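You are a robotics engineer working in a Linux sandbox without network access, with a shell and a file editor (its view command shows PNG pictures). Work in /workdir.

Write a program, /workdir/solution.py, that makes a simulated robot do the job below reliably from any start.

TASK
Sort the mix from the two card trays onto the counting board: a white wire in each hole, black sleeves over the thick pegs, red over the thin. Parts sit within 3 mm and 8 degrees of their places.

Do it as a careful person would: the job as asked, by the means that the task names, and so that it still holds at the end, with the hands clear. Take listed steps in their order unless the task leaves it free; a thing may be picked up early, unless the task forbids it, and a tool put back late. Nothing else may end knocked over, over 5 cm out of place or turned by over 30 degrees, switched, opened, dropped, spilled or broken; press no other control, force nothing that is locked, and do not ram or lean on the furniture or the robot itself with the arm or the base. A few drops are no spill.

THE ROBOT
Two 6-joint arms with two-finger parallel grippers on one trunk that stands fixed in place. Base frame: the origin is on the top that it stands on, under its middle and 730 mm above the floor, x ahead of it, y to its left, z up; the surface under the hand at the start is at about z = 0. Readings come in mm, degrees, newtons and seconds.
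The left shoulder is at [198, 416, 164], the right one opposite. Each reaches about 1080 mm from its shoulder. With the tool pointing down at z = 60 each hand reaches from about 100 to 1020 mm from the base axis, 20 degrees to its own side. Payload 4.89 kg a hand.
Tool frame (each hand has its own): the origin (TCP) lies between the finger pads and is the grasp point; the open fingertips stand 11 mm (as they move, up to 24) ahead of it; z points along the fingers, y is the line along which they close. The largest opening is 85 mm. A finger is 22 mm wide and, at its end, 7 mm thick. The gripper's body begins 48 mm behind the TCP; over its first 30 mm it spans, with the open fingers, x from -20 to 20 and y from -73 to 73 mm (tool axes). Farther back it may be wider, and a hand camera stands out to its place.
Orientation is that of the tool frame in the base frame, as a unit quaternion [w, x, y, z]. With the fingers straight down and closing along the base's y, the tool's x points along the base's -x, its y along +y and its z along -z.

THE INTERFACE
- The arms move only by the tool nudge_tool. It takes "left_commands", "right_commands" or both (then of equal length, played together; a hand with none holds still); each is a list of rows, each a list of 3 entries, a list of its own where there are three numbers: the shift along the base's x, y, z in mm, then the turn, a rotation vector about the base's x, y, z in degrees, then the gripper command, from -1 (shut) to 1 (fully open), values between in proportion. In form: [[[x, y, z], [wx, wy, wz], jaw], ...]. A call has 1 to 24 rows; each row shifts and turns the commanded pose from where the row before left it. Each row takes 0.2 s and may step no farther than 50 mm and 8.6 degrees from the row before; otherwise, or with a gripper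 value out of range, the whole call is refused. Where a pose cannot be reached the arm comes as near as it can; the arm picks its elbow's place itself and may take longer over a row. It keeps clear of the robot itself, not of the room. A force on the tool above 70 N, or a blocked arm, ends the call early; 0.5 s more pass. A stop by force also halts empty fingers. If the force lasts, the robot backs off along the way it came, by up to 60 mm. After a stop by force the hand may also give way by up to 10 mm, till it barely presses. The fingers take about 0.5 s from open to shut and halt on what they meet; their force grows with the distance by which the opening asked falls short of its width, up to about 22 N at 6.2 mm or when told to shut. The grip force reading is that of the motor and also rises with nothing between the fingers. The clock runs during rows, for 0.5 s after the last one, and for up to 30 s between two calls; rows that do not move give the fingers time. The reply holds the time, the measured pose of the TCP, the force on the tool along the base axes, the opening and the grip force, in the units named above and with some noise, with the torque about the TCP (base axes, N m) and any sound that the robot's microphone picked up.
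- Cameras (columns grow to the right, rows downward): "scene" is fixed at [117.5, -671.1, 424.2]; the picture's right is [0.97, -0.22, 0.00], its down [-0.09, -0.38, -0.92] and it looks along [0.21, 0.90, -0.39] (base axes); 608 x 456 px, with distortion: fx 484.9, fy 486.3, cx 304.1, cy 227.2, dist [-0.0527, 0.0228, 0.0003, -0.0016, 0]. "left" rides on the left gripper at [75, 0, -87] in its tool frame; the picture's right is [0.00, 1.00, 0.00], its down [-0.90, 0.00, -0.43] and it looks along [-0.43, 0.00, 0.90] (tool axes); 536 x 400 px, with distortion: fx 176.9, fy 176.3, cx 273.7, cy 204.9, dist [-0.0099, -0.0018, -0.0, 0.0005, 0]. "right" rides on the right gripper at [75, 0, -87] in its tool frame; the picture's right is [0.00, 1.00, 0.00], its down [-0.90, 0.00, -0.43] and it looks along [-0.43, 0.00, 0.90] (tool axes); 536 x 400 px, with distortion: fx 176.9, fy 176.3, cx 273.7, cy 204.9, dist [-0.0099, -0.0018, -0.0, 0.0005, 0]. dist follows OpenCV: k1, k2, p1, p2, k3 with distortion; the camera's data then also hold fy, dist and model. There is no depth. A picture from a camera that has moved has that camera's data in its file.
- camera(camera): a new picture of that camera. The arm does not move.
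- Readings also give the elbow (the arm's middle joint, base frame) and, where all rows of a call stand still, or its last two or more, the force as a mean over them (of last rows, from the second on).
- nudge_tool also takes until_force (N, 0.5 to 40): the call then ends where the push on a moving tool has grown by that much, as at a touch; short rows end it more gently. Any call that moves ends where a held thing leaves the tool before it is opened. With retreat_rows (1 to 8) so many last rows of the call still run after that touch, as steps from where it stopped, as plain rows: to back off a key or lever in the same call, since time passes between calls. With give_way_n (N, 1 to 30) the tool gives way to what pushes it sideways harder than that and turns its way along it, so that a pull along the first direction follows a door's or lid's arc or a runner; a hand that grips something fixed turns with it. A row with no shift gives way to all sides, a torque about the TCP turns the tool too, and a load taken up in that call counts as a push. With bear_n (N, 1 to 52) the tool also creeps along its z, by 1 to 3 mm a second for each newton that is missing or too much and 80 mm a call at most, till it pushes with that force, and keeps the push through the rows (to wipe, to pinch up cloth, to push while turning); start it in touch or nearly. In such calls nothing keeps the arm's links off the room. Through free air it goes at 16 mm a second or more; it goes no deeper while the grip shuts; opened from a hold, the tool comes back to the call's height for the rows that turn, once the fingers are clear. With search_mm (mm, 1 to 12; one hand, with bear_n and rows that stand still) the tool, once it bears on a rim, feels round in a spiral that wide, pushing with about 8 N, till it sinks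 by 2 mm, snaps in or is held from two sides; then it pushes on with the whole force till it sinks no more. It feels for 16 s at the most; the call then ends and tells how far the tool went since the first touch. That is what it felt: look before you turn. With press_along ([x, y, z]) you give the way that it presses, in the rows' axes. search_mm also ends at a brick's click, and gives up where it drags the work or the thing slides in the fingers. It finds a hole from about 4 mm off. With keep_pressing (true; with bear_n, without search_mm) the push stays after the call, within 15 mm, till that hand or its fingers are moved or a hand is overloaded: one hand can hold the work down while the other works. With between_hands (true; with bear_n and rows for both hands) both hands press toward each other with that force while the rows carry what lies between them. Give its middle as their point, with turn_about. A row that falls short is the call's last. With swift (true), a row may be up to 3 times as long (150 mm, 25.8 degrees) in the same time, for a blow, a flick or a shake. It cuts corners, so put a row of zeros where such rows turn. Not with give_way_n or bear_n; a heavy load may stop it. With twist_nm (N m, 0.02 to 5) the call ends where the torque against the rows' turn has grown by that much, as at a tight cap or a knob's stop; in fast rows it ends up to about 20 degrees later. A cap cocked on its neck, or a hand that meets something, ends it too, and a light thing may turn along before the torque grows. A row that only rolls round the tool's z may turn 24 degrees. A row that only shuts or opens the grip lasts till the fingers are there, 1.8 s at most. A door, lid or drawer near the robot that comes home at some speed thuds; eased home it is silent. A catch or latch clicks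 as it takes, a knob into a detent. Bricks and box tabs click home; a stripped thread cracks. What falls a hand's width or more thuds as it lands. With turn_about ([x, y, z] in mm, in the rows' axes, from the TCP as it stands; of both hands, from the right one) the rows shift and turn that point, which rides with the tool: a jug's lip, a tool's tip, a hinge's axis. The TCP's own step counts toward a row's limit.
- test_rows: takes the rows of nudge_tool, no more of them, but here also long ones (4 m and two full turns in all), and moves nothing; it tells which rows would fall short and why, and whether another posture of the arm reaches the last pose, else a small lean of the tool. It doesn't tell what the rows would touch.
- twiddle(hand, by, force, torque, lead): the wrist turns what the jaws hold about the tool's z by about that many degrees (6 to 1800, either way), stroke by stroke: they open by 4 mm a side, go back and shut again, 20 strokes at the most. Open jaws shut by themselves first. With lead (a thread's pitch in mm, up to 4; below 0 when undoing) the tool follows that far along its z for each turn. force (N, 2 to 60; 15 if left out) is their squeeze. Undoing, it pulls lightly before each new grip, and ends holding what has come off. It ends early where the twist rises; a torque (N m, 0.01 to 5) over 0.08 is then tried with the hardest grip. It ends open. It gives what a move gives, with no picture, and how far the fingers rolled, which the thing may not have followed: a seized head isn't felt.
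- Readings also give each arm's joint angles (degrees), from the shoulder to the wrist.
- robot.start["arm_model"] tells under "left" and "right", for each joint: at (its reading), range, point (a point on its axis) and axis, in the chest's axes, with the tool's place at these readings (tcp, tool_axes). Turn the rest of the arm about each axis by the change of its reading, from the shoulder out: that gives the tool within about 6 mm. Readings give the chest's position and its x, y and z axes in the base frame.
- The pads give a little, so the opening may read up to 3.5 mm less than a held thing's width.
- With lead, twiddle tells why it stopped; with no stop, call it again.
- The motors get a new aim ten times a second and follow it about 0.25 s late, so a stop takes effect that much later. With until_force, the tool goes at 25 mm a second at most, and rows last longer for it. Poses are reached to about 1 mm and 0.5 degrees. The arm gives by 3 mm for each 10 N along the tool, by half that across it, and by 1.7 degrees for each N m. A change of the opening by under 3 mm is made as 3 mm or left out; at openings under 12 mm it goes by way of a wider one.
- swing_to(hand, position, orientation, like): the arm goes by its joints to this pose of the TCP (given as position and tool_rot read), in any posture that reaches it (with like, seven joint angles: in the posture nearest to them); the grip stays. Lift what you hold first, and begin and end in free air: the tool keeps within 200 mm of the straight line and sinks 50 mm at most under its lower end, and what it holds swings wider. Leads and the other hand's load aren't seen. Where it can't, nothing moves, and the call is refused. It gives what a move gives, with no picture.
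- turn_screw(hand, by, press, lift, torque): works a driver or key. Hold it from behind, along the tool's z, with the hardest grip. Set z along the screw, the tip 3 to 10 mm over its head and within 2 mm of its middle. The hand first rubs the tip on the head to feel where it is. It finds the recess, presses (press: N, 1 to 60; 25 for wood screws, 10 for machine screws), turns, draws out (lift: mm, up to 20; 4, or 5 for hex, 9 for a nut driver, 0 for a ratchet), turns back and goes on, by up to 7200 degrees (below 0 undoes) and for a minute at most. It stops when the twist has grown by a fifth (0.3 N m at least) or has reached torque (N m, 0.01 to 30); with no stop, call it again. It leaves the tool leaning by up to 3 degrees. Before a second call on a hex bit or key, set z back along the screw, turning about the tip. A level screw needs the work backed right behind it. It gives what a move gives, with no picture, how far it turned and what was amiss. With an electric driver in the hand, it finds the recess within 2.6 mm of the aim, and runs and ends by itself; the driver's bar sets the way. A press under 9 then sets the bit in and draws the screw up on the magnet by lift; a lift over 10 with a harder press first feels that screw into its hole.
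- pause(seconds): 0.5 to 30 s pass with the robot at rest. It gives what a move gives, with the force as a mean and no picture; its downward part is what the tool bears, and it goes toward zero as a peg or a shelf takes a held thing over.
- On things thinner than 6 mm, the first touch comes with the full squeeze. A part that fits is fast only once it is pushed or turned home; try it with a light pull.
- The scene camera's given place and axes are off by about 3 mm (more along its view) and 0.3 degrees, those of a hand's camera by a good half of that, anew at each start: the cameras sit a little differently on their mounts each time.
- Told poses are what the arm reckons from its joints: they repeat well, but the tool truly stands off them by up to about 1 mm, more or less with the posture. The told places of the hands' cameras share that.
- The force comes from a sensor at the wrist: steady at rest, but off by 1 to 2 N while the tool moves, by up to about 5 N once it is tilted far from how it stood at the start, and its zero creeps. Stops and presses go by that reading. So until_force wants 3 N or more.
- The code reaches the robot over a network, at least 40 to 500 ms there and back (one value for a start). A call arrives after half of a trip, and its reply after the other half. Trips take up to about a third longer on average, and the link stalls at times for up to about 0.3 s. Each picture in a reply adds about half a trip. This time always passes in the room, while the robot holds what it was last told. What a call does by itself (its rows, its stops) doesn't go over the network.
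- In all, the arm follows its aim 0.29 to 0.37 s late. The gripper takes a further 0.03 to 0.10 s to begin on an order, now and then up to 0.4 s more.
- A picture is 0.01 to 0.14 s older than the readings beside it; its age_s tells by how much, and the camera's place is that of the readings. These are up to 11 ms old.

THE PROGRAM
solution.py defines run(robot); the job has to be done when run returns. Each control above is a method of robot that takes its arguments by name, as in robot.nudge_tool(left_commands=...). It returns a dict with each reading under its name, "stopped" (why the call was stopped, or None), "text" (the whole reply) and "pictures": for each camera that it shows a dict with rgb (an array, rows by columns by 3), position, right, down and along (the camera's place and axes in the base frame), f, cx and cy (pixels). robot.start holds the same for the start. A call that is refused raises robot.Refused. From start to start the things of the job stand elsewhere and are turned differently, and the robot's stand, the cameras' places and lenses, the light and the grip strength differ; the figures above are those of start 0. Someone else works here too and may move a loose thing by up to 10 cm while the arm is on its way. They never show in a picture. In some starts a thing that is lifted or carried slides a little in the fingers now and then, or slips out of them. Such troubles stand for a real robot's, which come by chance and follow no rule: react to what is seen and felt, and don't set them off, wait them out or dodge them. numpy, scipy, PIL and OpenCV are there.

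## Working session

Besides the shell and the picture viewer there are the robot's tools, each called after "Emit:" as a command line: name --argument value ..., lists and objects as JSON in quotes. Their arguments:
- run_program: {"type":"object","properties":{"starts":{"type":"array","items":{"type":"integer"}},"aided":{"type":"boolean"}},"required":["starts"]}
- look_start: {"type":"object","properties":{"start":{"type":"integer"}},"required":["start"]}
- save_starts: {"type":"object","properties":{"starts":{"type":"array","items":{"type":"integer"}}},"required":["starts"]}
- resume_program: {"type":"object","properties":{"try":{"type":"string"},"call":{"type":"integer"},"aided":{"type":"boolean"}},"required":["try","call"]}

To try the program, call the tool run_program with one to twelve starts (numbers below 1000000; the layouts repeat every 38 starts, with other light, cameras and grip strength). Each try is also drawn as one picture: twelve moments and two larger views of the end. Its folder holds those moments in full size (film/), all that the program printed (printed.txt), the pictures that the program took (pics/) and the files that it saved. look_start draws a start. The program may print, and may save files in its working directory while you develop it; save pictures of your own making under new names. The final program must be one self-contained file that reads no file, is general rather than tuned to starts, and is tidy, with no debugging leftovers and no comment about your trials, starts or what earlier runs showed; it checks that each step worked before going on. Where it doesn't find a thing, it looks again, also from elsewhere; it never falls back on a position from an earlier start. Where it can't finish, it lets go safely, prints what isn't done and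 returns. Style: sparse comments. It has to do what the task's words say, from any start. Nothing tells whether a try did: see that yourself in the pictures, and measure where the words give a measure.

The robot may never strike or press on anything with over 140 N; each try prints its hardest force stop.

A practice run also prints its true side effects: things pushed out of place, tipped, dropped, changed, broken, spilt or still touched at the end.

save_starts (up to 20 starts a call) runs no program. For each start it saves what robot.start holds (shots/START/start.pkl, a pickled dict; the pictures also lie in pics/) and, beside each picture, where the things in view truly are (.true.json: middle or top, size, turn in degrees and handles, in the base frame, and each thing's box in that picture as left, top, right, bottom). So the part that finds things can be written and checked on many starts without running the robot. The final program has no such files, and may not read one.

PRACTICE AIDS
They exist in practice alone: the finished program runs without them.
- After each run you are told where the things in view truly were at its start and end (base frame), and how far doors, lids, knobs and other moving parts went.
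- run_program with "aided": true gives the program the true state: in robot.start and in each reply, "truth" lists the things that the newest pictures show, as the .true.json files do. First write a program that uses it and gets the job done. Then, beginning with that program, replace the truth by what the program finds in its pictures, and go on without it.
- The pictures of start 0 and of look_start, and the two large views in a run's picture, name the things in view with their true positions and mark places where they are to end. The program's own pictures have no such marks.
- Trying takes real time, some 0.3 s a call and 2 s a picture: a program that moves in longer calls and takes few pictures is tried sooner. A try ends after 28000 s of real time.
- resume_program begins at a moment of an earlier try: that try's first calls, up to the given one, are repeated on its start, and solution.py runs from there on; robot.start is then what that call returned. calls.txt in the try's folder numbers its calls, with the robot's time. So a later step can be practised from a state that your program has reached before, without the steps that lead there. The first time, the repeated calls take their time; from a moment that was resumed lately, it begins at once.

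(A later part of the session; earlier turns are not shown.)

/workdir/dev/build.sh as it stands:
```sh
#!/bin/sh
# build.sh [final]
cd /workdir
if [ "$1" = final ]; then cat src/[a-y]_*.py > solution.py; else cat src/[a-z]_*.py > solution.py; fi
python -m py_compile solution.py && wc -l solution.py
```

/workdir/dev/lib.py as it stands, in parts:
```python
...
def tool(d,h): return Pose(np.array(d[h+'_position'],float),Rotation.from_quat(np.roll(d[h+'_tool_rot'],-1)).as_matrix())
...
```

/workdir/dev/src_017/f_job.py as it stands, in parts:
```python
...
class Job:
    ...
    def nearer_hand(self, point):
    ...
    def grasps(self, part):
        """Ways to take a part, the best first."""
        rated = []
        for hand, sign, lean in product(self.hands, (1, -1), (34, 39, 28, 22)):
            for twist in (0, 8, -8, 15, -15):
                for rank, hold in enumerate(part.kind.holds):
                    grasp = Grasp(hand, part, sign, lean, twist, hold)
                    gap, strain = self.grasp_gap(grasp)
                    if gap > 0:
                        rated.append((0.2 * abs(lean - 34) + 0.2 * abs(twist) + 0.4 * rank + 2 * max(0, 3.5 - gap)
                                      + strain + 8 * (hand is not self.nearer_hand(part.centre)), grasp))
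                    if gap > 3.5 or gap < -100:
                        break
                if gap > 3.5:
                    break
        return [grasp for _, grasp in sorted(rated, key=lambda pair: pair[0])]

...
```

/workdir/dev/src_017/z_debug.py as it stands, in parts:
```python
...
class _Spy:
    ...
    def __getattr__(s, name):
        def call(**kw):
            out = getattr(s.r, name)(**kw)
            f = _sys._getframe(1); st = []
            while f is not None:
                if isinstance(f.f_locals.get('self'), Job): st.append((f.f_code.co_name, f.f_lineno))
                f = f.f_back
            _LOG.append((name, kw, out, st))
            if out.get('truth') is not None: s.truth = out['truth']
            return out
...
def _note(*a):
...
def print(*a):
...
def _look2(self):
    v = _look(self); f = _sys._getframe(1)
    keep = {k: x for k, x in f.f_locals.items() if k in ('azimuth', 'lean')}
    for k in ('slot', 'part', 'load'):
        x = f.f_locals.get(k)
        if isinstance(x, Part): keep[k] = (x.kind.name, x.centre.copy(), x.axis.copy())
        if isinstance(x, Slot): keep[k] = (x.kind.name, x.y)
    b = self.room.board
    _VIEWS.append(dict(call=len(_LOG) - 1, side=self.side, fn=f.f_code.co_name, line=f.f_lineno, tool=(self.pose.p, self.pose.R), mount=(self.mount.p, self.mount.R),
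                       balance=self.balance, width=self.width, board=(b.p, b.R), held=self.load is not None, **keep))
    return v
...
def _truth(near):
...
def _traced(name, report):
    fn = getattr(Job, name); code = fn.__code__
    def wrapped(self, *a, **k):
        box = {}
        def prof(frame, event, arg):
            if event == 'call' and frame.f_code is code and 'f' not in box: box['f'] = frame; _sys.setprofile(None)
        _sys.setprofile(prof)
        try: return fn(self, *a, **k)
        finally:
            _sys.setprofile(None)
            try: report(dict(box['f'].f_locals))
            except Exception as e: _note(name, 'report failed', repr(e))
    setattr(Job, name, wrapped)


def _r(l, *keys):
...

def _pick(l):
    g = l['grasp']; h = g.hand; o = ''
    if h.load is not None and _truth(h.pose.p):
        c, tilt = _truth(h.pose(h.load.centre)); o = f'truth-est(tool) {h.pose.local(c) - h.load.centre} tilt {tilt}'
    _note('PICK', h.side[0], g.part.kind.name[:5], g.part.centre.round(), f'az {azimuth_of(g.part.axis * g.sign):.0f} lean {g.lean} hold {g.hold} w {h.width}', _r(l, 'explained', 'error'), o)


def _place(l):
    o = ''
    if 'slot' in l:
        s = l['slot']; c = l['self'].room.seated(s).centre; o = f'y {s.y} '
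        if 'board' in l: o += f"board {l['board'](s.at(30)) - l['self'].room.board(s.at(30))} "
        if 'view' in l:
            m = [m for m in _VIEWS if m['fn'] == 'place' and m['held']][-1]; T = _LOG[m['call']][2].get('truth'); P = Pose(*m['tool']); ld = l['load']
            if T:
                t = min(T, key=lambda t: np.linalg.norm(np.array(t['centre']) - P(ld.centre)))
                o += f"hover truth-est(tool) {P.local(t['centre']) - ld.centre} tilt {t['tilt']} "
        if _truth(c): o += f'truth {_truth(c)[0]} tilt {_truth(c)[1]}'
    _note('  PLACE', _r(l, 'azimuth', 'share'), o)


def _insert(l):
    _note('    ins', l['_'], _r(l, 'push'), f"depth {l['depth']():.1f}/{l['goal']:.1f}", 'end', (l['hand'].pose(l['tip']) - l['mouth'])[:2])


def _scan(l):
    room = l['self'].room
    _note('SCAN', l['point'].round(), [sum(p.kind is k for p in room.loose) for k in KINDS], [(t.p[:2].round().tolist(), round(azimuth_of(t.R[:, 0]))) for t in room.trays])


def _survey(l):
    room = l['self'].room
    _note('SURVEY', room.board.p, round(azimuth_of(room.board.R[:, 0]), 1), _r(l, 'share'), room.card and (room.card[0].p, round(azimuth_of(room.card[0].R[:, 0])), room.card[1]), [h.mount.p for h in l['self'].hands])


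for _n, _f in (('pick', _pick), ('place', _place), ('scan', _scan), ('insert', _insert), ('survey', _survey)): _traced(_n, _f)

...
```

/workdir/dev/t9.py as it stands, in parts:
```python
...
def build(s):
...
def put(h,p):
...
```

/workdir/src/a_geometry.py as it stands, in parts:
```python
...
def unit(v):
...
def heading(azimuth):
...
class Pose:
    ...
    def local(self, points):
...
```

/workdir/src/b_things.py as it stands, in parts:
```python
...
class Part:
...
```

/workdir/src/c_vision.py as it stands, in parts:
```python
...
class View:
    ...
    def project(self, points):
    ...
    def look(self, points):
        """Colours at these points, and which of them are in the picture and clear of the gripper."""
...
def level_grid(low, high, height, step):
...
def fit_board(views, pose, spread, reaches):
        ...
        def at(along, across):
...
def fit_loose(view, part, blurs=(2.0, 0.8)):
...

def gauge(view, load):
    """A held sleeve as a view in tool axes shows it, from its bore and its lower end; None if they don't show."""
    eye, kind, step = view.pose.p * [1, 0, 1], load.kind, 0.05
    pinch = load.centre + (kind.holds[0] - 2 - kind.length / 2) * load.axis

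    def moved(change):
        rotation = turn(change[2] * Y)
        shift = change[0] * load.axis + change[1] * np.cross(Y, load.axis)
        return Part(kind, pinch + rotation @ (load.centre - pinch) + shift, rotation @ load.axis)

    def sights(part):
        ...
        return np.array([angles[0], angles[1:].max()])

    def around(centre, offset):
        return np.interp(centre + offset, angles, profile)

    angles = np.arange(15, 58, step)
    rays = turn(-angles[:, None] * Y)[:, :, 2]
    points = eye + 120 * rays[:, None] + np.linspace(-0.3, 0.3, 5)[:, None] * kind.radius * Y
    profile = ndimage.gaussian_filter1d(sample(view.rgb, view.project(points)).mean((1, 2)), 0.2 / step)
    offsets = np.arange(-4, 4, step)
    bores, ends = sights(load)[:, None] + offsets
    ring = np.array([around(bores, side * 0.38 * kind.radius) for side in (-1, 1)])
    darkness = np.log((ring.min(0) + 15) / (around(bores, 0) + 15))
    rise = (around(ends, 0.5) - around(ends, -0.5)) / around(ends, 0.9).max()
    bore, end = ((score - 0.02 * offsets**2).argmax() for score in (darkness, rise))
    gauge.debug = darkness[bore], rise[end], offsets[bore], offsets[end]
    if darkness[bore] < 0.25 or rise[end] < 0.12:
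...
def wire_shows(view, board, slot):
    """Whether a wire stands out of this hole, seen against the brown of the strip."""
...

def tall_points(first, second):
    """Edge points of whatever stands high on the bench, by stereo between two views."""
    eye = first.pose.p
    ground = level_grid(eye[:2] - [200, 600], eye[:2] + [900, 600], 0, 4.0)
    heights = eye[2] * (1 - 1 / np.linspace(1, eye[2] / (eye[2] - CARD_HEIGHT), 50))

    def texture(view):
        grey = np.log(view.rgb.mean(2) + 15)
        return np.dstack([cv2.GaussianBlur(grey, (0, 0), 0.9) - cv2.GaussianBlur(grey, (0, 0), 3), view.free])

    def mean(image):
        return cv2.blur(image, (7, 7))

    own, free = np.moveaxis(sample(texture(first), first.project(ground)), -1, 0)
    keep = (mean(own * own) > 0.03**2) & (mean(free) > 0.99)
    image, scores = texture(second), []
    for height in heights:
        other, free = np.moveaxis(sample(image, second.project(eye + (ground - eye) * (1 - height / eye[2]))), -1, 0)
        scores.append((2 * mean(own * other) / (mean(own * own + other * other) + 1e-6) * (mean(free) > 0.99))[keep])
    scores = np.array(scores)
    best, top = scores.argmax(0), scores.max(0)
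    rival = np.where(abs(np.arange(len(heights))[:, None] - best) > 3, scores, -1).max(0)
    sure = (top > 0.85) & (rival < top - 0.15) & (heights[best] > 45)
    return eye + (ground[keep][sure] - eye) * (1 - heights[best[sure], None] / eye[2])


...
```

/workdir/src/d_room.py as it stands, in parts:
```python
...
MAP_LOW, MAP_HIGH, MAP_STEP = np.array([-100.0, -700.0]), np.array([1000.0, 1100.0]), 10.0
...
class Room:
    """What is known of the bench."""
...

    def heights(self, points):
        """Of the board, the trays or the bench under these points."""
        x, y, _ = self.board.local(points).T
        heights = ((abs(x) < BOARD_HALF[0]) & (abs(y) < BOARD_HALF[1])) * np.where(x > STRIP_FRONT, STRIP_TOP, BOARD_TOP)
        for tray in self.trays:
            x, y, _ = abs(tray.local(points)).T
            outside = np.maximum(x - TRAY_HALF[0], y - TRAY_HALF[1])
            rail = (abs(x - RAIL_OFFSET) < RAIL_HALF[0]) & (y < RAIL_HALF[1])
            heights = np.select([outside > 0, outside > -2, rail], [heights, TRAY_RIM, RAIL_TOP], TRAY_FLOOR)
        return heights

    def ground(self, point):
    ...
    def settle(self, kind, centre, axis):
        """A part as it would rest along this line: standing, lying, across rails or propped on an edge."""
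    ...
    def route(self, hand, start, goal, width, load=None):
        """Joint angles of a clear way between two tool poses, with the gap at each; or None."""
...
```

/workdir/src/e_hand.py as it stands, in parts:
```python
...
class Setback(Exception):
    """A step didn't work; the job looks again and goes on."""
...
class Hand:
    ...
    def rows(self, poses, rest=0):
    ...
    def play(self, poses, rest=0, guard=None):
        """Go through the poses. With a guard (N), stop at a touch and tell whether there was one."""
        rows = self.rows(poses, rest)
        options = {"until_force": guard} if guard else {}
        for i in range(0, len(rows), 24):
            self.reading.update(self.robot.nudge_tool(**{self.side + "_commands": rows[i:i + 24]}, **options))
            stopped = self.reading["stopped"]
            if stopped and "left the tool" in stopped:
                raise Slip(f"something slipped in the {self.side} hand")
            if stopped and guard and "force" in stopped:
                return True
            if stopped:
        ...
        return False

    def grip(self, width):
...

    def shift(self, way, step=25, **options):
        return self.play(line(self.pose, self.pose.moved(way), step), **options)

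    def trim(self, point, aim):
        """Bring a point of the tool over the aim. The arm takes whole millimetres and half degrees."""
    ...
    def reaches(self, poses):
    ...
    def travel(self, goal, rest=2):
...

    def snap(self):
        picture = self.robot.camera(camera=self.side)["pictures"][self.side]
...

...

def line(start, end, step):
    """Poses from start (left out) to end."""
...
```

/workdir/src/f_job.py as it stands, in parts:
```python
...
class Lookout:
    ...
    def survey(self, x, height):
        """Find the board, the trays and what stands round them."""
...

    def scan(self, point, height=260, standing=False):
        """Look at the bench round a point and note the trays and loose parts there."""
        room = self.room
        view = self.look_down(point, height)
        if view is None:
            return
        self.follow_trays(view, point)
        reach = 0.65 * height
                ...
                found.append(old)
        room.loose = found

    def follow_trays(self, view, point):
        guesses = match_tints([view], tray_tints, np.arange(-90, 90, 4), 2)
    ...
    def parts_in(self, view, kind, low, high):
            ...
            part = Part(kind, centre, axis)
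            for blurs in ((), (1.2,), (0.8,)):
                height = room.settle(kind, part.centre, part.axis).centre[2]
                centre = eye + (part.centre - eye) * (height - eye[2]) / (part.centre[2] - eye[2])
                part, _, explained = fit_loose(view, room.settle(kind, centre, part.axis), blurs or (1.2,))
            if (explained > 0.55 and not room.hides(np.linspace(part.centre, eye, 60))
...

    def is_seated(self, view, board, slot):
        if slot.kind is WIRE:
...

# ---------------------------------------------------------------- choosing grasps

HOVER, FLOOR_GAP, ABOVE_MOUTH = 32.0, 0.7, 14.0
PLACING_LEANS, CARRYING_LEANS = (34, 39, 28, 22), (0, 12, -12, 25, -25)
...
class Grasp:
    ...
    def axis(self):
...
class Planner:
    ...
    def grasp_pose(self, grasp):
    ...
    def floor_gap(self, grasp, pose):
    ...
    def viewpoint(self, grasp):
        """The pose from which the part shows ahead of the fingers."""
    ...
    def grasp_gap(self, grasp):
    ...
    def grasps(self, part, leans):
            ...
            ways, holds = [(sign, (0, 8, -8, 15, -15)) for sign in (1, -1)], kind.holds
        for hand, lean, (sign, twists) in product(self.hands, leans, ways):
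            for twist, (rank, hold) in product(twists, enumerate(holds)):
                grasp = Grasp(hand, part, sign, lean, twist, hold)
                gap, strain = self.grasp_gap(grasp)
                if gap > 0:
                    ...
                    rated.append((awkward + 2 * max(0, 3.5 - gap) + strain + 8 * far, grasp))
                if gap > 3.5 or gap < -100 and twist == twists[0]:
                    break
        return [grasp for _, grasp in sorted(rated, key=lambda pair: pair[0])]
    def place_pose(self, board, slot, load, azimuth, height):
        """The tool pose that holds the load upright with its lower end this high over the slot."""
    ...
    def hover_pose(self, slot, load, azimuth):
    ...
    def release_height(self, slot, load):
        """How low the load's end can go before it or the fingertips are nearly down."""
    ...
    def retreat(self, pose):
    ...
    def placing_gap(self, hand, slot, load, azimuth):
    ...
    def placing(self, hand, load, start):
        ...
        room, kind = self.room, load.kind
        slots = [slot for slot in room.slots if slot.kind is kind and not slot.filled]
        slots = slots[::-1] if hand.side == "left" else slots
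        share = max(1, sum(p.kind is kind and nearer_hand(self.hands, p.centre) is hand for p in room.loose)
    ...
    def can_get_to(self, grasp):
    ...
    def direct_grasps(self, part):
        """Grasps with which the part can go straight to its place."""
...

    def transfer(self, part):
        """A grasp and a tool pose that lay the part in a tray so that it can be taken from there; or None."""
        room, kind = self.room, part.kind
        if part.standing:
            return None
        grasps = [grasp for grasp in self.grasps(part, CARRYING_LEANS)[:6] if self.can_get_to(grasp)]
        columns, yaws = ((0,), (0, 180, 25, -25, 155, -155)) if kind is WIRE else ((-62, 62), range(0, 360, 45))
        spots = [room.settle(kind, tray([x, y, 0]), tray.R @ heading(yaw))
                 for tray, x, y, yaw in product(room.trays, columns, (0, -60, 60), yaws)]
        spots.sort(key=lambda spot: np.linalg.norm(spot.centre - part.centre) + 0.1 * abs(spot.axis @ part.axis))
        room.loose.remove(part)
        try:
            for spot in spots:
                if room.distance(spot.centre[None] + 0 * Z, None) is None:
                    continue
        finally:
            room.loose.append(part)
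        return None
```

```bash
cd /workdir; cat > dev/ed.py <<'E'
def sub(path, old, new, count=1):
    s=open(path).read(); assert old in s, (path, old); open(path,'w').write(s.replace(old,new,count))
def between(path, a, b, new):
    s=open(path).read(); i=s.index(a); j=s.index(b,i) if b else len(s); open(path,'w').write(s[:i]+new+s[j:])
E
PYTHONPATH=dev python - <<'E'
from ed import *
p='src/f_job.py'
between(p,'    def transfer(',None,'''    def transfer(self, part):
        """A grasp, and the same for a place in a tray from where the part can go straight to the board; or None."""
        room, kind = self.room, part.kind
        grasps = [] if part.standing else list(islice(filter(self.can_get_to, self.grasps(part, CARRYING_LEANS)), 4))
        columns, yaws = ((0,), (0, 180, 25, -25, 155, -155)) if kind is WIRE else ((-62, 62), range(0, 360, 45))
        spots = [room.settle(kind, tray([x, y, 0]), tray.R @ heading(yaw))
                 for tray, x, y, yaw in product(room.trays, columns, (0, -60, 60), yaws)]
        for spot in sorted(spots, key=lambda spot: np.linalg.norm(spot.centre - part.centre)):
            if all(np.linalg.norm(spot.centre - other.centre) > 45 for other in room.loose):
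                for grasp in grasps:
                    laid = replace(grasp, part=spot)
                    if self.grasp_gap(laid)[0] > 0:
                        if next(self.direct_grasps(spot), None):
                            return grasp, laid
                        break
        return None

    def choose(self, kind):
        """The next grasp and, if the part has to be laid elsewhere first, where."""
        busy = max(self.hands, key=lambda hand: np.linalg.norm(hand.pose.p - hand.home.p))
        parts = [part for part in self.room.loose if part.kind is kind and part.misses < 7]
        parts.sort(key=lambda part: (part.misses, nearer_hand(self.hands, part.centre) is not busy))
        for part in parts:
            nearer_hand(self.hands, part.centre).other.go_home()
            transfer = part.misses % 3 == 2 and self.transfer(part)
            grasps = [] if transfer else list(islice(self.direct_grasps(part), 1 + part.misses // 2))
            if transfer or grasps:
                return transfer or (grasps[-1], None)
        for hand in self.hands:
            hand.go_home()
        return next(filter(None, map(self.transfer, parts)), None)


# ---------------------------------------------------------------- the job

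HOPS = [r * heading(a) for r, step in ((2, 60), (4, 45)) for a in range(0, 360, step)]
PATIENCE = 60


class Job:
    def __init__(self, robot):
        self.room = Room()
        reading = dict(robot.start)
        self.hands = [Hand(robot, reading, self.room, side) for side in SIDES]
        self.hands[0].other, self.hands[1].other = self.hands[::-1]
        self.lookout, self.planner = Lookout(self.room, self.hands), Planner(self.room, self.hands)
        self.setbacks = 0

    def pick(self, grasp):
        planner, hand, part, kind = self.planner, grasp.hand, grasp.part, grasp.part.kind
        hand.other.go_home()
        hand.asked = kind.opening
        hand.travel(planner.viewpoint(grasp))
        seen, _, explained = fit_loose(hand.look(), part)
        shift = seen.centre - part.centre
        if explained < 0.5 or np.linalg.norm(shift) > 8:
            raise Setback(f"the {kind.name} isn't where it was")
        # This low view is good across the part; along it, the one from above was better.
        part.centre, part.axis = seen.centre - (shift @ part.axis) * part.axis, seen.axis
        pose = planner.grasp_pose(grasp)
        way = line(hand.pose, pose.moved((HOVER - 6) * Z), 15)
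        if planner.grasp_gap(grasp)[0] < -1 or not hand.reaches(way + line(way[-1], pose, 8)):
            raise Setback(f"no room to take the {kind.name}")
        hand.play(way)
        if hand.play(line(hand.pose, pose.moved(3 * Z), 4), guard=4):
            raise Setback("the fingers met something")
        error = 0.0
        if planner.floor_gap(grasp, pose) < 1:
            touched = hand.play(line(hand.pose, pose.moved(-4 * Z), 0.6), guard=3)
            error = planner.floor_gap(grasp, hand.pose)
            if not touched or abs(error) > 2.5:
                raise Setback("the floor isn't where it should be")
            hand.shift(FLOOR_GAP * Z * (kind is not WIRE))
        elif hand.play(line(hand.pose, pose, 1), guard=4):
            raise Setback("the fingers met something")
        if not hand.take(kind):
            raise Setback(f"the fingers missed the {kind.name}")
        hand.load, hand.origin = grasp.load(hand.pose.moved(-error * Z)), hand.pose
        self.room.loose.remove(part)
        hand.play([hand.pose.moved(z * Z) for z in (2, 6, 14, 24, HOVER + 8)])

    def lay(self, hand, pose):
        hand.travel(pose.moved((HOVER + 8) * Z), rest=1)
        if not hand.play(line(hand.pose, pose.moved(8 * Z), 4), guard=3):
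            hand.play(line(hand.pose, pose, 1), guard=3)
        hand.let_go()
        hand.shift(HOVER * Z, step=8)

    def check_load(self, hand, view):
        kind = hand.load.kind
        load = hand.holds(kind) and hand.load if kind is WIRE else gauge(view, hand.pose, hand.load)
        if not load:
            raise Setback(f"the {kind.name} isn't in the fingers as it was")
        hand.load = load

    def insert(self, hand, mouth, goal):
        """Lower the load into a hole or over a peg, following the way in which their chamfers push it."""
        tip, aim, hops = hand.load.tip, mouth, iter(HOPS)

        def depth():
            return mouth[2] - hand.pose(tip)[2]

        for _ in range(14 if hand.load.kind is WIRE else 3):
            hand.trim(tip, aim)
            hand.play([], rest=3)
            unloaded = hand.force
            if not (hand.shift((depth() - 5) * Z, 0.6, guard=6) or hand.shift((depth() - goal) * Z, 1.2, guard=6)):
                return
            for _ in range(round(goal) + 5):
                hand.shift(-Z, rest=3)
                push = hand.force - unloaded
                if push[2] > 3.5 or depth() > goal - 0.5:
                    break
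            if depth() > 0.6 * goal:
                return
            if np.linalg.norm(push[:2]) > 0.7:
                aim = hand.pose(tip) + 0.8 * unit(push * [1, 1, 0])
            else:
                aim = mouth + next(hops)
            hand.shift((depth() + 3) * Z)
        raise Setback(f"the {hand.load.kind.name} didn't go in")

    def place(self, hand):
        room, planner, kind = self.room, self.planner, hand.load.kind
        placing = planner.placing(hand, hand.load, hand.pose)
        if placing is None:
            raise Setback(f"no way to a place for the {kind.name}")
        slot, azimuth = placing
        board = room.board

        def way_to(height):
            return line(hand.pose, planner.place_pose(board, slot, hand.load, azimuth, kind.mouth + height), 5)

        hand.travel(planner.hover_pose(slot, hand.load, azimuth), rest=0)
        hand.play(way_to(ABOVE_MOUTH), rest=2)
        view = hand.look()
        self.check_load(hand, view)
        slot.misses += 1
        board, share = fit_board([view], board, [2, 2, 2, 0.3, 0.3, 0.3], (4, 2, 1.5))
        if share < 0.4:
            raise Setback("the board isn't where it was")
        goal = kind.mouth - planner.release_height(slot, hand.load)
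        if goal < 6 or planner.placing_gap(hand, slot, hand.load, azimuth)[0] < -1:
            raise Setback(f"the {kind.name} sits badly in the fingers")
        if hand.play(way_to(4), rest=1, guard=5):
            raise Setback(f"the {kind.name} met something")
        mouth = board(slot.at(kind.mouth))
        with suppress(Slip):
            self.insert(hand, mouth, goal)
        if kind is not WIRE:
            self.check_load(hand, hand.look())
        miss = hand.pose(hand.load.tip) - mouth
        if miss[2] > -3 or kind is not WIRE and np.linalg.norm(miss[:2]) > 0.4 * kind.radius + 1.5:
            raise Setback(f"the {kind.name} isn't in its place")
        hand.let_go()
        slot.filled = True
        hand.play(planner.retreat(hand.pose), rest=2)
        view = hand.look()
        if not is_seated(view, fit_board([view], board, [2, 2, 2, 0.3, 0.3, 0.3], (4, 2, 1.5))[0], slot):
            raise Setback(f"the {kind.name} doesn't show in its place")

    def recover(self, hand, part):
        """Lay down what the hand still holds, get clear and look at how things stand."""
        where = hand.pose.p
        for _ in range(5):
            with suppress(Setback):
                if hand.load:
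                    hand.grip(max(0, hand.load.kind.squeeze - 4))
                    if not hand.holds(hand.load.kind):
                        hand.load, where = None, hand.pose.p
                if hand.pose.p[2] < self.room.ground(hand.pose.p) + 50:
                    hand.shift(30 * Z, step=6)
                if hand.load:
                    self.lay(hand, hand.origin)
                break
        else:
            raise Setback(f"the {hand.side} hand is stuck")
        part.misses += 1
        if part not in self.room.loose:
            self.room.loose.append(part)
        if np.linalg.norm((where - self.room.board.p)[:2]) < 180:
            self.lookout.inspect()
        elif np.linalg.norm(where - part.centre) > 100:
            self.lookout.scan(where)
        self.lookout.scan(part.centre)

    def move(self, grasp, laid):
        hand = grasp.hand
        try:
            self.pick(grasp)
            if laid:
                self.lay(hand, self.planner.grasp_pose(laid))
                laid.part.misses = grasp.part.misses + 1
                self.room.loose.append(laid.part)
                self.lookout.scan(laid.part.centre)
            else:
                self.place(hand)
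        except Setback as setback:
            print(f"Trying again: {setback}.")
            self.setbacks += 1
            self.recover(hand, grasp.part)

    def fill(self, kind):
        lookouts = self.lookout.search()
        while self.room.vacant(kind) and self.setbacks < PATIENCE:
            plan = self.planner.choose(kind)
            if plan:
                self.move(*plan)
                lookouts = self.lookout.search()
            elif not next(lookouts, False):
                return

    def work(self):
        for x, height in ((345, 400), (325, 430), (365, 380)):
            try:
                self.lookout.survey(x, height)
                break
            except Setback as setback:
                print(f"Looking again: {setback}.")
        else:
            raise Setback("the work wasn't found")
        for tray in list(self.room.trays):
            self.lookout.scan(tray.p)
        for _ in range(3):
            for kind in KINDS:
                self.fill(kind)
            self.lookout.inspect()
            if not any(map(self.room.vacant, KINDS)):
                return

    def finish(self):
        for hand in self.hands:
            with suppress(Setback):
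                if hand.load:
                    hand.shift(-(hand.pose.p[2] - 10) * Z, step=4, guard=4)
                    hand.let_go()
                    hand.shift(60 * Z)
            with suppress(Setback):
                hand.go_home()
        missing = [f"{len(slots)} x {kind.name}" for kind in KINDS if (slots := self.room.vacant(kind))]
        print(f"Not done: {', '.join(missing)} not in place." if missing else "All parts are in place.")


def run(robot):
    job = Job(robot)
    try:
        job.work()
    except Setback as setback:
        print(f"Giving up: {setback}.")
    job.finish()
''')
between(p,'    def is_seated','# ---------------------------------------------------------------- choosing','''    def inspect(self):
        """Look at the board from several sides and note which places are filled."""
        room, seen = self.room, set()
        for x, y in ((-10, -60), (-10, 60), (-40, 0)):
            view = self.scan(room.board([x, y, 0]), 190)
            if view:
                board = fit_board([view], room.board, [2, 2, 2, 0.3, 0.3, 0.3], (4, 2, 1.5))[0]
                seen |= {slot for slot in room.slots if is_seated(view, board, slot)}
        for slot in room.slots:
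            slot.filled = slot in seen

    def search(self):
        """Scan one place after another: the trays, the board, then the bench round them."""
        room = self.room
        known = [tray.p for tray in room.trays] + [room.board.p]
        for height, offset in ((230, 0), (180, 75)):
            grid = level_grid(MAP_LOW + offset, MAP_HIGH, 0, 150).reshape(-1, 3)
            away = np.linalg.norm(grid[:, None] - known, axis=2).min(1)
            for point in [*known, *grid[np.argsort(away)][np.sort(away) < 260]]:
                self.scan(point, height)
                yield True


''')
sub(p,'''        if view is None:
            return
        self.follow''','''        if view is None:
            return None
        self.follow''')
sub(p,'''        room.loose = found
''','''        room.loose = found
        return view
''')
sub(p,'def scan(self, point, height=260, standing=False):','def scan(self, point, height=260):')
sub(p,'for blurs in ((), (1.2,), (0.8,)):','for blur in (1.2, 1.2, 0.8):')
sub(p,'blurs or (1.2,))','[blur])')
sub(p,'''        for hand, lean, (sign, twists) in product(self.hands, leans, ways):
            for twist''','''        for hand, lean, (sign, twists) in product(self.hands, leans, ways):
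            if leans is CARRYING_LEANS:
                holds = [kind.length / 2 - 11 + np.clip(lean, -9, 11)]
            for twist''')

p='src/c_vision.py'
sub(p,'def gauge(view, load):\n    """A held sleeve as a view in tool axes shows it,','def gauge(view, tool, load):\n    """A held sleeve, in tool axes, as the picture shows it')
sub(p,'eye, kind, step = view.pose.p * [1, 0, 1]','eye, kind, step = tool.local(view.pose.p) * [1, 0, 1]')
sub(p,'view.project(points)).mean((1, 2))','view.project(tool(points))).mean((1, 2))')
sub(p,'def tall_points','''def is_seated(view, board, slot):
    if slot.kind is WIRE:
        return wire_shows(view, board, slot)
    seated = Part(slot.kind, board(slot.at(BOARD_TOP + slot.kind.length / 2)), -Z)
    seen, contrast, explained = fit_loose(view, seated)
    is_seated.debug = contrast, explained, np.linalg.norm(seen.centre - seated.centre)
    return explained > 0.6 and contrast > 0.15 and np.linalg.norm(seen.centre - seated.centre) < 3.5


def tall_points''')

p='src/d_room.py'
sub(p,'    def heights(','''    def vacant(self, kind):
        return [slot for slot in self.slots if slot.kind is kind and not slot.filled]

    def heights(''')
sub('src/f_job.py','slots = [slot for slot in room.slots if slot.kind is kind and not slot.filled]\n        slots = slots[::-1] if hand.side == "left" else slots','slots = room.vacant(kind)[::-1 if hand.side == "left" else 1]')

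p='src/e_hand.py'
sub(p,'''    def shift(self''','''    def take(self, kind):
        """Shut on a part and tell whether it is held. A flattened sleeve would jam on its peg: grip it anew."""
        for _ in range(4):
            self.grip(kind.squeeze)
            held = self.holds(kind)
            if held and self.width > kind.squeeze:
                return True
            self.grip(kind.opening)
            if not held:
                break
        return False

    def let_go(self):
        self.grip(self.load.kind.opening)
        self.load = None

    def shift(self''')
sub(p,'''    def snap(self''','''    def go_home(self):
        if np.linalg.norm(self.pose.p - self.home.p) > 20:
            self.travel(self.home, rest=0)

    def snap(self''')
sub(p,'''def line(start''','''def nearer_hand(hands, point):
    return min(hands, key=lambda hand: np.linalg.norm(point - SHOULDER * MIRROR[hand.side]))


def line(start''')
sub(p,'''            self.reading.update(self.robot.nudge_tool(**{self.side + "_commands": rows[i:i + 24]}, **options))
''','''            try:
                self.reading.update(self.robot.nudge_tool(**{self.side + "_commands": rows[i:i + 24]}, **options))
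            except self.robot.Refused as refusal:
                raise Setback(f"the {self.side} hand's move was refused") from refusal
''')

# debug hooks
p='src/z_debug.py'
sub(p,"isinstance(f.f_locals.get('self'), Job)","isinstance(f.f_locals.get('self'), (Job, Lookout, Planner))")
sub(p,'''    keep = {k: x for k, x in f.f_locals.items() if k in ('azimuth', 'lean')}
''','''    keep = {k: x for k, x in f.f_locals.items() if k in ('azimuth', 'lean')}
    if self.load: keep['load'] = (self.load.kind.name, self.load.centre.copy(), self.load.axis.copy())
''')
sub(p,"    for k in ('slot', 'part', 'load'):","    for k in ('slot', 'part'):")
sub(p,"board=(b.p, b.R), held","board=(b.p, b.R), trays=[(t.p, t.R) for t in self.room.trays], filled=[s.filled for s in self.room.slots], card=self.room.card and (self.room.card[0].p, self.room.card[0].R, self.room.card[1]), held")
sub(p,"    fn = getattr(Job, name); code","    cls = Job if hasattr(Job, name) else Lookout; fn = getattr(cls, name); code")
sub(p,"setattr(Job, name, wrapped)","setattr(cls, name, wrapped)")
between(p,'def _pick(l)','def _insert','''def _pick(l):
    g = l['grasp']; h = g.hand; t = _truth(g.part.centre); d = t[0] - g.part.centre if t else 0 * Z
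    _note('PICK', h.side[0], g.part.kind.name[:5], g.part.centre.round(), f'az {g.azimuth:.0f} lean {g.lean} hold {g.hold} w {h.width}/{h.reading[h.side + "_grip_force"]}', _r(l, 'explained', 'error'), f'along {d @ g.axis:.1f} side {d @ np.cross(Z, g.axis):.1f}')


def _check(l):
    h = l['hand']; P = h.pose; ld = h.load; o = ''
    if l['kind'] is not WIRE: o = f'gauge {np.array(gauge.debug)} lean {np.degrees(np.arctan2(ld.axis[2], -ld.axis[0])):.0f}'
    if _truth(P.p):
        c, tilt = _truth(P(ld.centre)); d = P.local(c) - ld.centre
        o += f' truth-est along {d @ ld.axis:.1f} perp {d @ np.cross(Y, ld.axis):.1f} tilt {min(tilt, 180 - tilt)}'
    _note('    load', o)


def _place(l):
    o = ''
    if 'slot' in l:
        s = l['slot']; c = l['self'].room.seated(s).centre; o = f'y {s.y} '
        if 'board' in l: o += f"board {l['board'](s.at(30)) - l['self'].room.board(s.at(30))} "
        if s.filled: o += f"seat {np.round(wire_shows.debug if s.kind is WIRE else is_seated.debug, 2)} "
        if _truth(c): o += f'truth {_truth(c)[0]} tilt {_truth(c)[1]}'
    _note('  PLACE', _r(l, 'azimuth', 'share', 'miss'), o)


def _inspect(l):
    _note('INSPECT', ''.join('01'[s.filled] for s in l['self'].room.slots))


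def _lay(l):
    _note('  LAY', l['pose'].p.round())


''')
sub(p,"('survey', _survey))","('survey', _survey), ('check_load', _check), ('inspect', _inspect), ('lay', _lay))")
E
dev/build.sh; cat dev/t9.py
```

```text
1680 solution.py
from lib import *
# offline reach check over all layouts
ref={'left':[(WIRE,288,544,23),(WIRE,296,480,177),(WIRE,311,416,17),(BLACK,374,426,85),(BLACK,352,556,120),(BLACK,227,503,68),(RED,239,426,133),(RED,365,493,60)],
'right':[(WIRE,311,-95,152),(WIRE,284,-220,8),(WIRE,300,-160,171),(BLACK,372,-130,43),(BLACK,220,-211,69),(BLACK,233,-144,102),(RED,248,-78,60),(RED,356,-207,128)]}
tr0={'left':flat(298.5,479,9.7),'right':flat(300.4,-156,-11.8)}
yaw0={'left':-150,'right':7}
class Fake:
    def __init__(s,st): s.start=st
def build(s):
    st,T=load(s);job=Job(Fake(st));room=job.room
    room.board=flat(334.5,160,-45) if s%38 in (6,35) else flat(374.5,200,0);room.clutter=np.full((5,5),1e3)
    for side in SIDES:
        best=None
        ts=[t for t in T if t['name'][:5] in('black','red p','white') and (t['centre'][1]>200)==(side=='left')]
        sl=[t for t in ts if t['name'][0]!='w']
        if not sl: continue
        dy=sl[0]['yaw']-yaw0[side];R=turn(dy*Z)
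        for k,x,y,a in ref[side]:
            if k.name[:3]!=sl[0]['name'][:3]: continue
            M=Pose(np.array([*sl[0]['centre'][:2],0])-R@[x,y,0],R)
            e=sum(min(np.linalg.norm(M([r[1],r[2],0])[:2]-t['centre'][:2]) for r in ref[side] if r[0].name[:3]==t['name'][:3]) for t in ts)
            if best is None or e<best[0]: best=(e,M)
        M=best[1];room.trays.append(M@tr0[side])
        for k,x,y,a in ref[side]: room.loose.append(Part(k,M([x,y,(12 if k is WIRE else 4)+k.radius]),M.R@heading(a)))
    for h in job.hands: put(h,h.home)
    return job
def put(h,p):
    h.reading[h.side+'_position']=p.p;h.reading[h.side+'_tool_rot']=np.roll(Rotation.from_matrix(p.R).as_quat(),1);h.reading[h.side+'_gripper_width']=12
if __name__=='__main__':
  for s in eval(sys.argv[1]):
    job=build(s);room=job.room;o=[];t0=time.time();verbose=len(sys.argv)>2
    for kind in KINDS:
        while True:
            g=job.choose(kind)
            if g is None: break
            part=g.part;tag=f'{kind.name[0]}{part.centre[:2].round().astype(int).tolist()}'
            pose=job.grasp_pose(g);ld=job.load_of(g,pose);pl=job.placing(g.hand,ld)
            r0=room.route(g.hand,g.hand.home,pose.moved(32*Z),kind.opening)
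            room.loose.remove(part)
            a=pose.moved(40*Z);b=job.place_pose(room.board,pl[0],ld,pl[1],kind.mouth+29)
            r=room.route(g.hand,a,b,12,ld);pl[0].filled=True
            c=job.retreat(job.place_pose(room.board,pl[0],ld,pl[1],job.release_height(pl[0],ld)))[-1]
            r2=room.route(g.hand,c,g.hand.home,kind.opening)
            if r is None or r2 is None or r0 is None: o.append(tag+'NOROUTE'+''.join(str(i) for i,x in enumerate((r0,r,r2)) if x is None))
            if verbose: o.append(f'{tag}{g.hand.side[0]}{g.lean},{g.twist}>{pl[0].y:.0f},{pl[1]}({len(r) if r is not None else 0})')
        for part in [p for p in room.loose if p.kind is kind]:
            o.append(f'{kind.name[0]}{part.centre[:2].round().astype(int).tolist()}'+('NOPLACE' if job.grasps(part) else 'NONE'))
    print(s,len(room.trays),' '.join(o),round(time.time()-t0),flush=True)
```

```bash
cd /workdir/dev; PYTHONPATH=. python - <<'E'
from ed import *
between('t9.py',"if __name__",None,'''def fake_travel(h,goal,rest=0):
    r=h.room.route(h,h.pose,goal,12,h.load)
    if r is None: o.append('NOROUTE-'+sys._getframe(1).f_code.co_name)
    put(h,goal);return len(r[0]) if r else 0
Hand.travel=fake_travel
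if __name__=='__main__':
  for s in eval(sys.argv[1]):
    job=build(s);room=job.room;P=job.planner;o=[];t0=time.time();verbose=len(sys.argv)>2
    for kind in KINDS:
        while room.vacant(kind):
            t1=time.time();plan=P.choose(kind)
            if plan is None: break
            g,laid=plan;h=g.hand;h.other.go_home()
            part=g.part;tag=f'{kind.name[0]}{part.centre[:2].round().astype(int).tolist()}'
            pose=P.grasp_pose(g);h.travel(P.viewpoint(g));put(h,pose.moved(40*Z));room.loose.remove(part);h.load=g.load(pose)
            if laid:
                h.travel(P.grasp_pose(laid).moved(40*Z));room.loose.append(laid.part);h.load=None
                o.append(f'{tag}{h.side[0]}{g.lean}=>{laid.part.centre[:2].round().astype(int).tolist()}({time.time()-t1:.0f}s)');continue
            pl=P.placing(h,h.load,h.pose)
            if pl is None: o.append(tag+'NOPL');h.load=None;continue
            n=h.travel(P.hover_pose(pl[0],h.load,pl[1]));pl[0].filled=True
            put(h,P.retreat(P.place_pose(room.board,pl[0],h.load,pl[1],P.release_height(pl[0],h.load)))[-1]);h.load=None
            if verbose: o.append(f'{tag}{g.hand.side[0]}{g.lean},{g.twist}>{pl[0].y:.0f},{pl[1]}({n})')
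        for part in [p for p in room.loose if p.kind is kind]:
            o.append(f'{kind.name[0]}{part.centre[:2].round().astype(int).tolist()}LEFT')
    for h in job.hands: h.go_home()
    print(s,len(room.trays),' '.join(o),round(time.time()-t0),flush=True)
''')
E
export OMP_NUM_THREADS=1; (timeout 500 python t9.py "(0,6)" v & timeout 500 python t9.py "(19,35)" v; wait)
```

```text
0 2 w[288, 544]l34,0>21,20(151) w[296, 480]l34,0>63,-95(56) w[311, 416]l22,0>105,-95(59) w[311, -95]r34,0>-21,5(56) w[284, -220]l34,0>-63,10(60) w[300, -160]r34,0>-105,70(122) b[372, -130]r34,0>-21,75(61) b[220, -211]r34,0>-63,75(53) b[233, -144]r34,0>-105,70(54) b[374, 426]l34,0>21,30(62) b[352, 556]l34,0>63,-80(52) b[227, 503]LEFT r[239, 426]l34,0>21,30(120) r[365, 493]l34,0>63,-100(76) r[248, -78]r34,0>-21,80(49) r[356, -207]r34,0>-63,80(94) 39
19 2 w[300, 562]l34,0>21,20(148) w[303, 497]l34,0>63,-95(55) w[312, 432]l34,0>105,-85(50) w[227, -63]r34,0>-21,5(51) w[247, -126]r34,0>-63,0(51) w[261, -186]r-25=>[246, -122](4s) w[246, -122]r34,0>-105,70(133) b[297, -66]r34,0>-21,75(58) b[201, -209]r34,0>-63,75(53) b[181, -143]r34,0>-105,70(90) b[376, 437]l34,0>21,30(61) b[365, 568]l34,0>63,-80(52) b[236, 526]l-25=>[362, 561](1s) b[362, 561]l34,0>105,-85(56) r[241, 448]l34,0>21,30(106) r[372, 504]l28,0>63,-85(82) r[163, -78]l34,0>-21,25(98) r[319, -141]r34,0>-63,80(111) 45
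6 2 w[521, 489]l34,0>21,-70(55) w[466, 455]l34,0>63,-65(55) w[415, 414]l34,0>105,-65(52) w[208, -97]r34,0>-21,-35(67) w[142, -206]r34,0>-63,120(114) w[176, -154]r34,0>-105,75(59) b[254, -150]l39,0>-21,-60(90) b[450, 361]l28,0>21,-65(54) b[559, 436]l34,0>63,-55(51) b[458, 527]l34,0>105,-55(58) b[84, -177]l34,0>-63,45(55) b[118, -118]r-12=>[94, -171](2s) b[94, -171]r34,0>-105,-75(58) r[214, -217]r34,0>-21,120(64) r[393, 483]l34,0>21,-60(72) r[507, 398]l34,0>63,-55(60) r[154, -60]l34,0>-63,-90(77) 37
35 2 w[551, 493]l34,0>21,-70(56) w[492, 466]l34,0>63,-65(54) w[435, 433]l34,0>105,-65(58) w[230, -88]r34,0>-21,-35(64) w[136, -175]r34,0>-63,120(105) w[184, -135]r34,0>-105,75(63) b[260, -152]l34,0>-21,-70(92) b[463, 376]l28,0>21,-65(55) b[581, 435]l34,0>63,-55(52) b[494, 539]l34,0>105,-55(56) b[89, -131]r0=>[272, -136](2s) b[272, -136]r34,0>-63,-75(60) b[138, -83]LEFT r[424, 505]l34,0>21,-60(49) r[525, 404]l34,0>63,-55(61) r[188, -38]r34,-8>-21,120(138) r[202, -206]r34,0>-63,-90(59) 35
```

```bash
cd /workdir; PYTHONPATH=dev python - <<'E'
from ed import *
sub('src/f_job.py','''                if gap > 3.5 or gap < -100 and twist == twists[0]:
                    break''','''                if gap > 3.5:
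                    break''')
E
cd dev; cat > t15.py <<'E'
from t9 import *
job=build(int(sys.argv[1]));P=job.planner;room=job.room
xy=np.array(eval(sys.argv[2]));part=min(room.loose,key=lambda p:np.linalg.norm(p.centre[:2]-xy))
room.loose=[p for p in room.loose if p.kind is RED or p is part]
for leans in (PLACING_LEANS,CARRYING_LEANS):
    t=time.time();G=P.grasps(part,leans);print(time.time()-t,[(g.hand.side[0],g.sign,g.lean,g.twist,round(P.grasp_gap(g)[0],1),bool(P.can_get_to(g))) for g in G[:10]])
print(P.transfer(part) is not None)
E
python t15.py 0 227,503; python t15.py 35 138,-83
```

```text
0.20059776306152344 [('l', -1, 28, -15, np.float64(4.2), True), ('l', -1, 22, -15, np.float64(4.2), True)]
0.182206392288208 [('l', -1, 25, -15, np.float64(4.2), True)]
True
0.36679983139038086 [('l', 1, 22, 15, np.float64(4.2), True)]
0.5083193778991699 [('r', -1, -12, 15, np.float64(4.1), True), ('l', -1, -12, 15, np.float64(4.1), True), ('l', 1, 25, 15, np.float64(4.2), True)]
True
```

```bash
cd /workdir; dev/build.sh
```

```text
1680 solution.py
```

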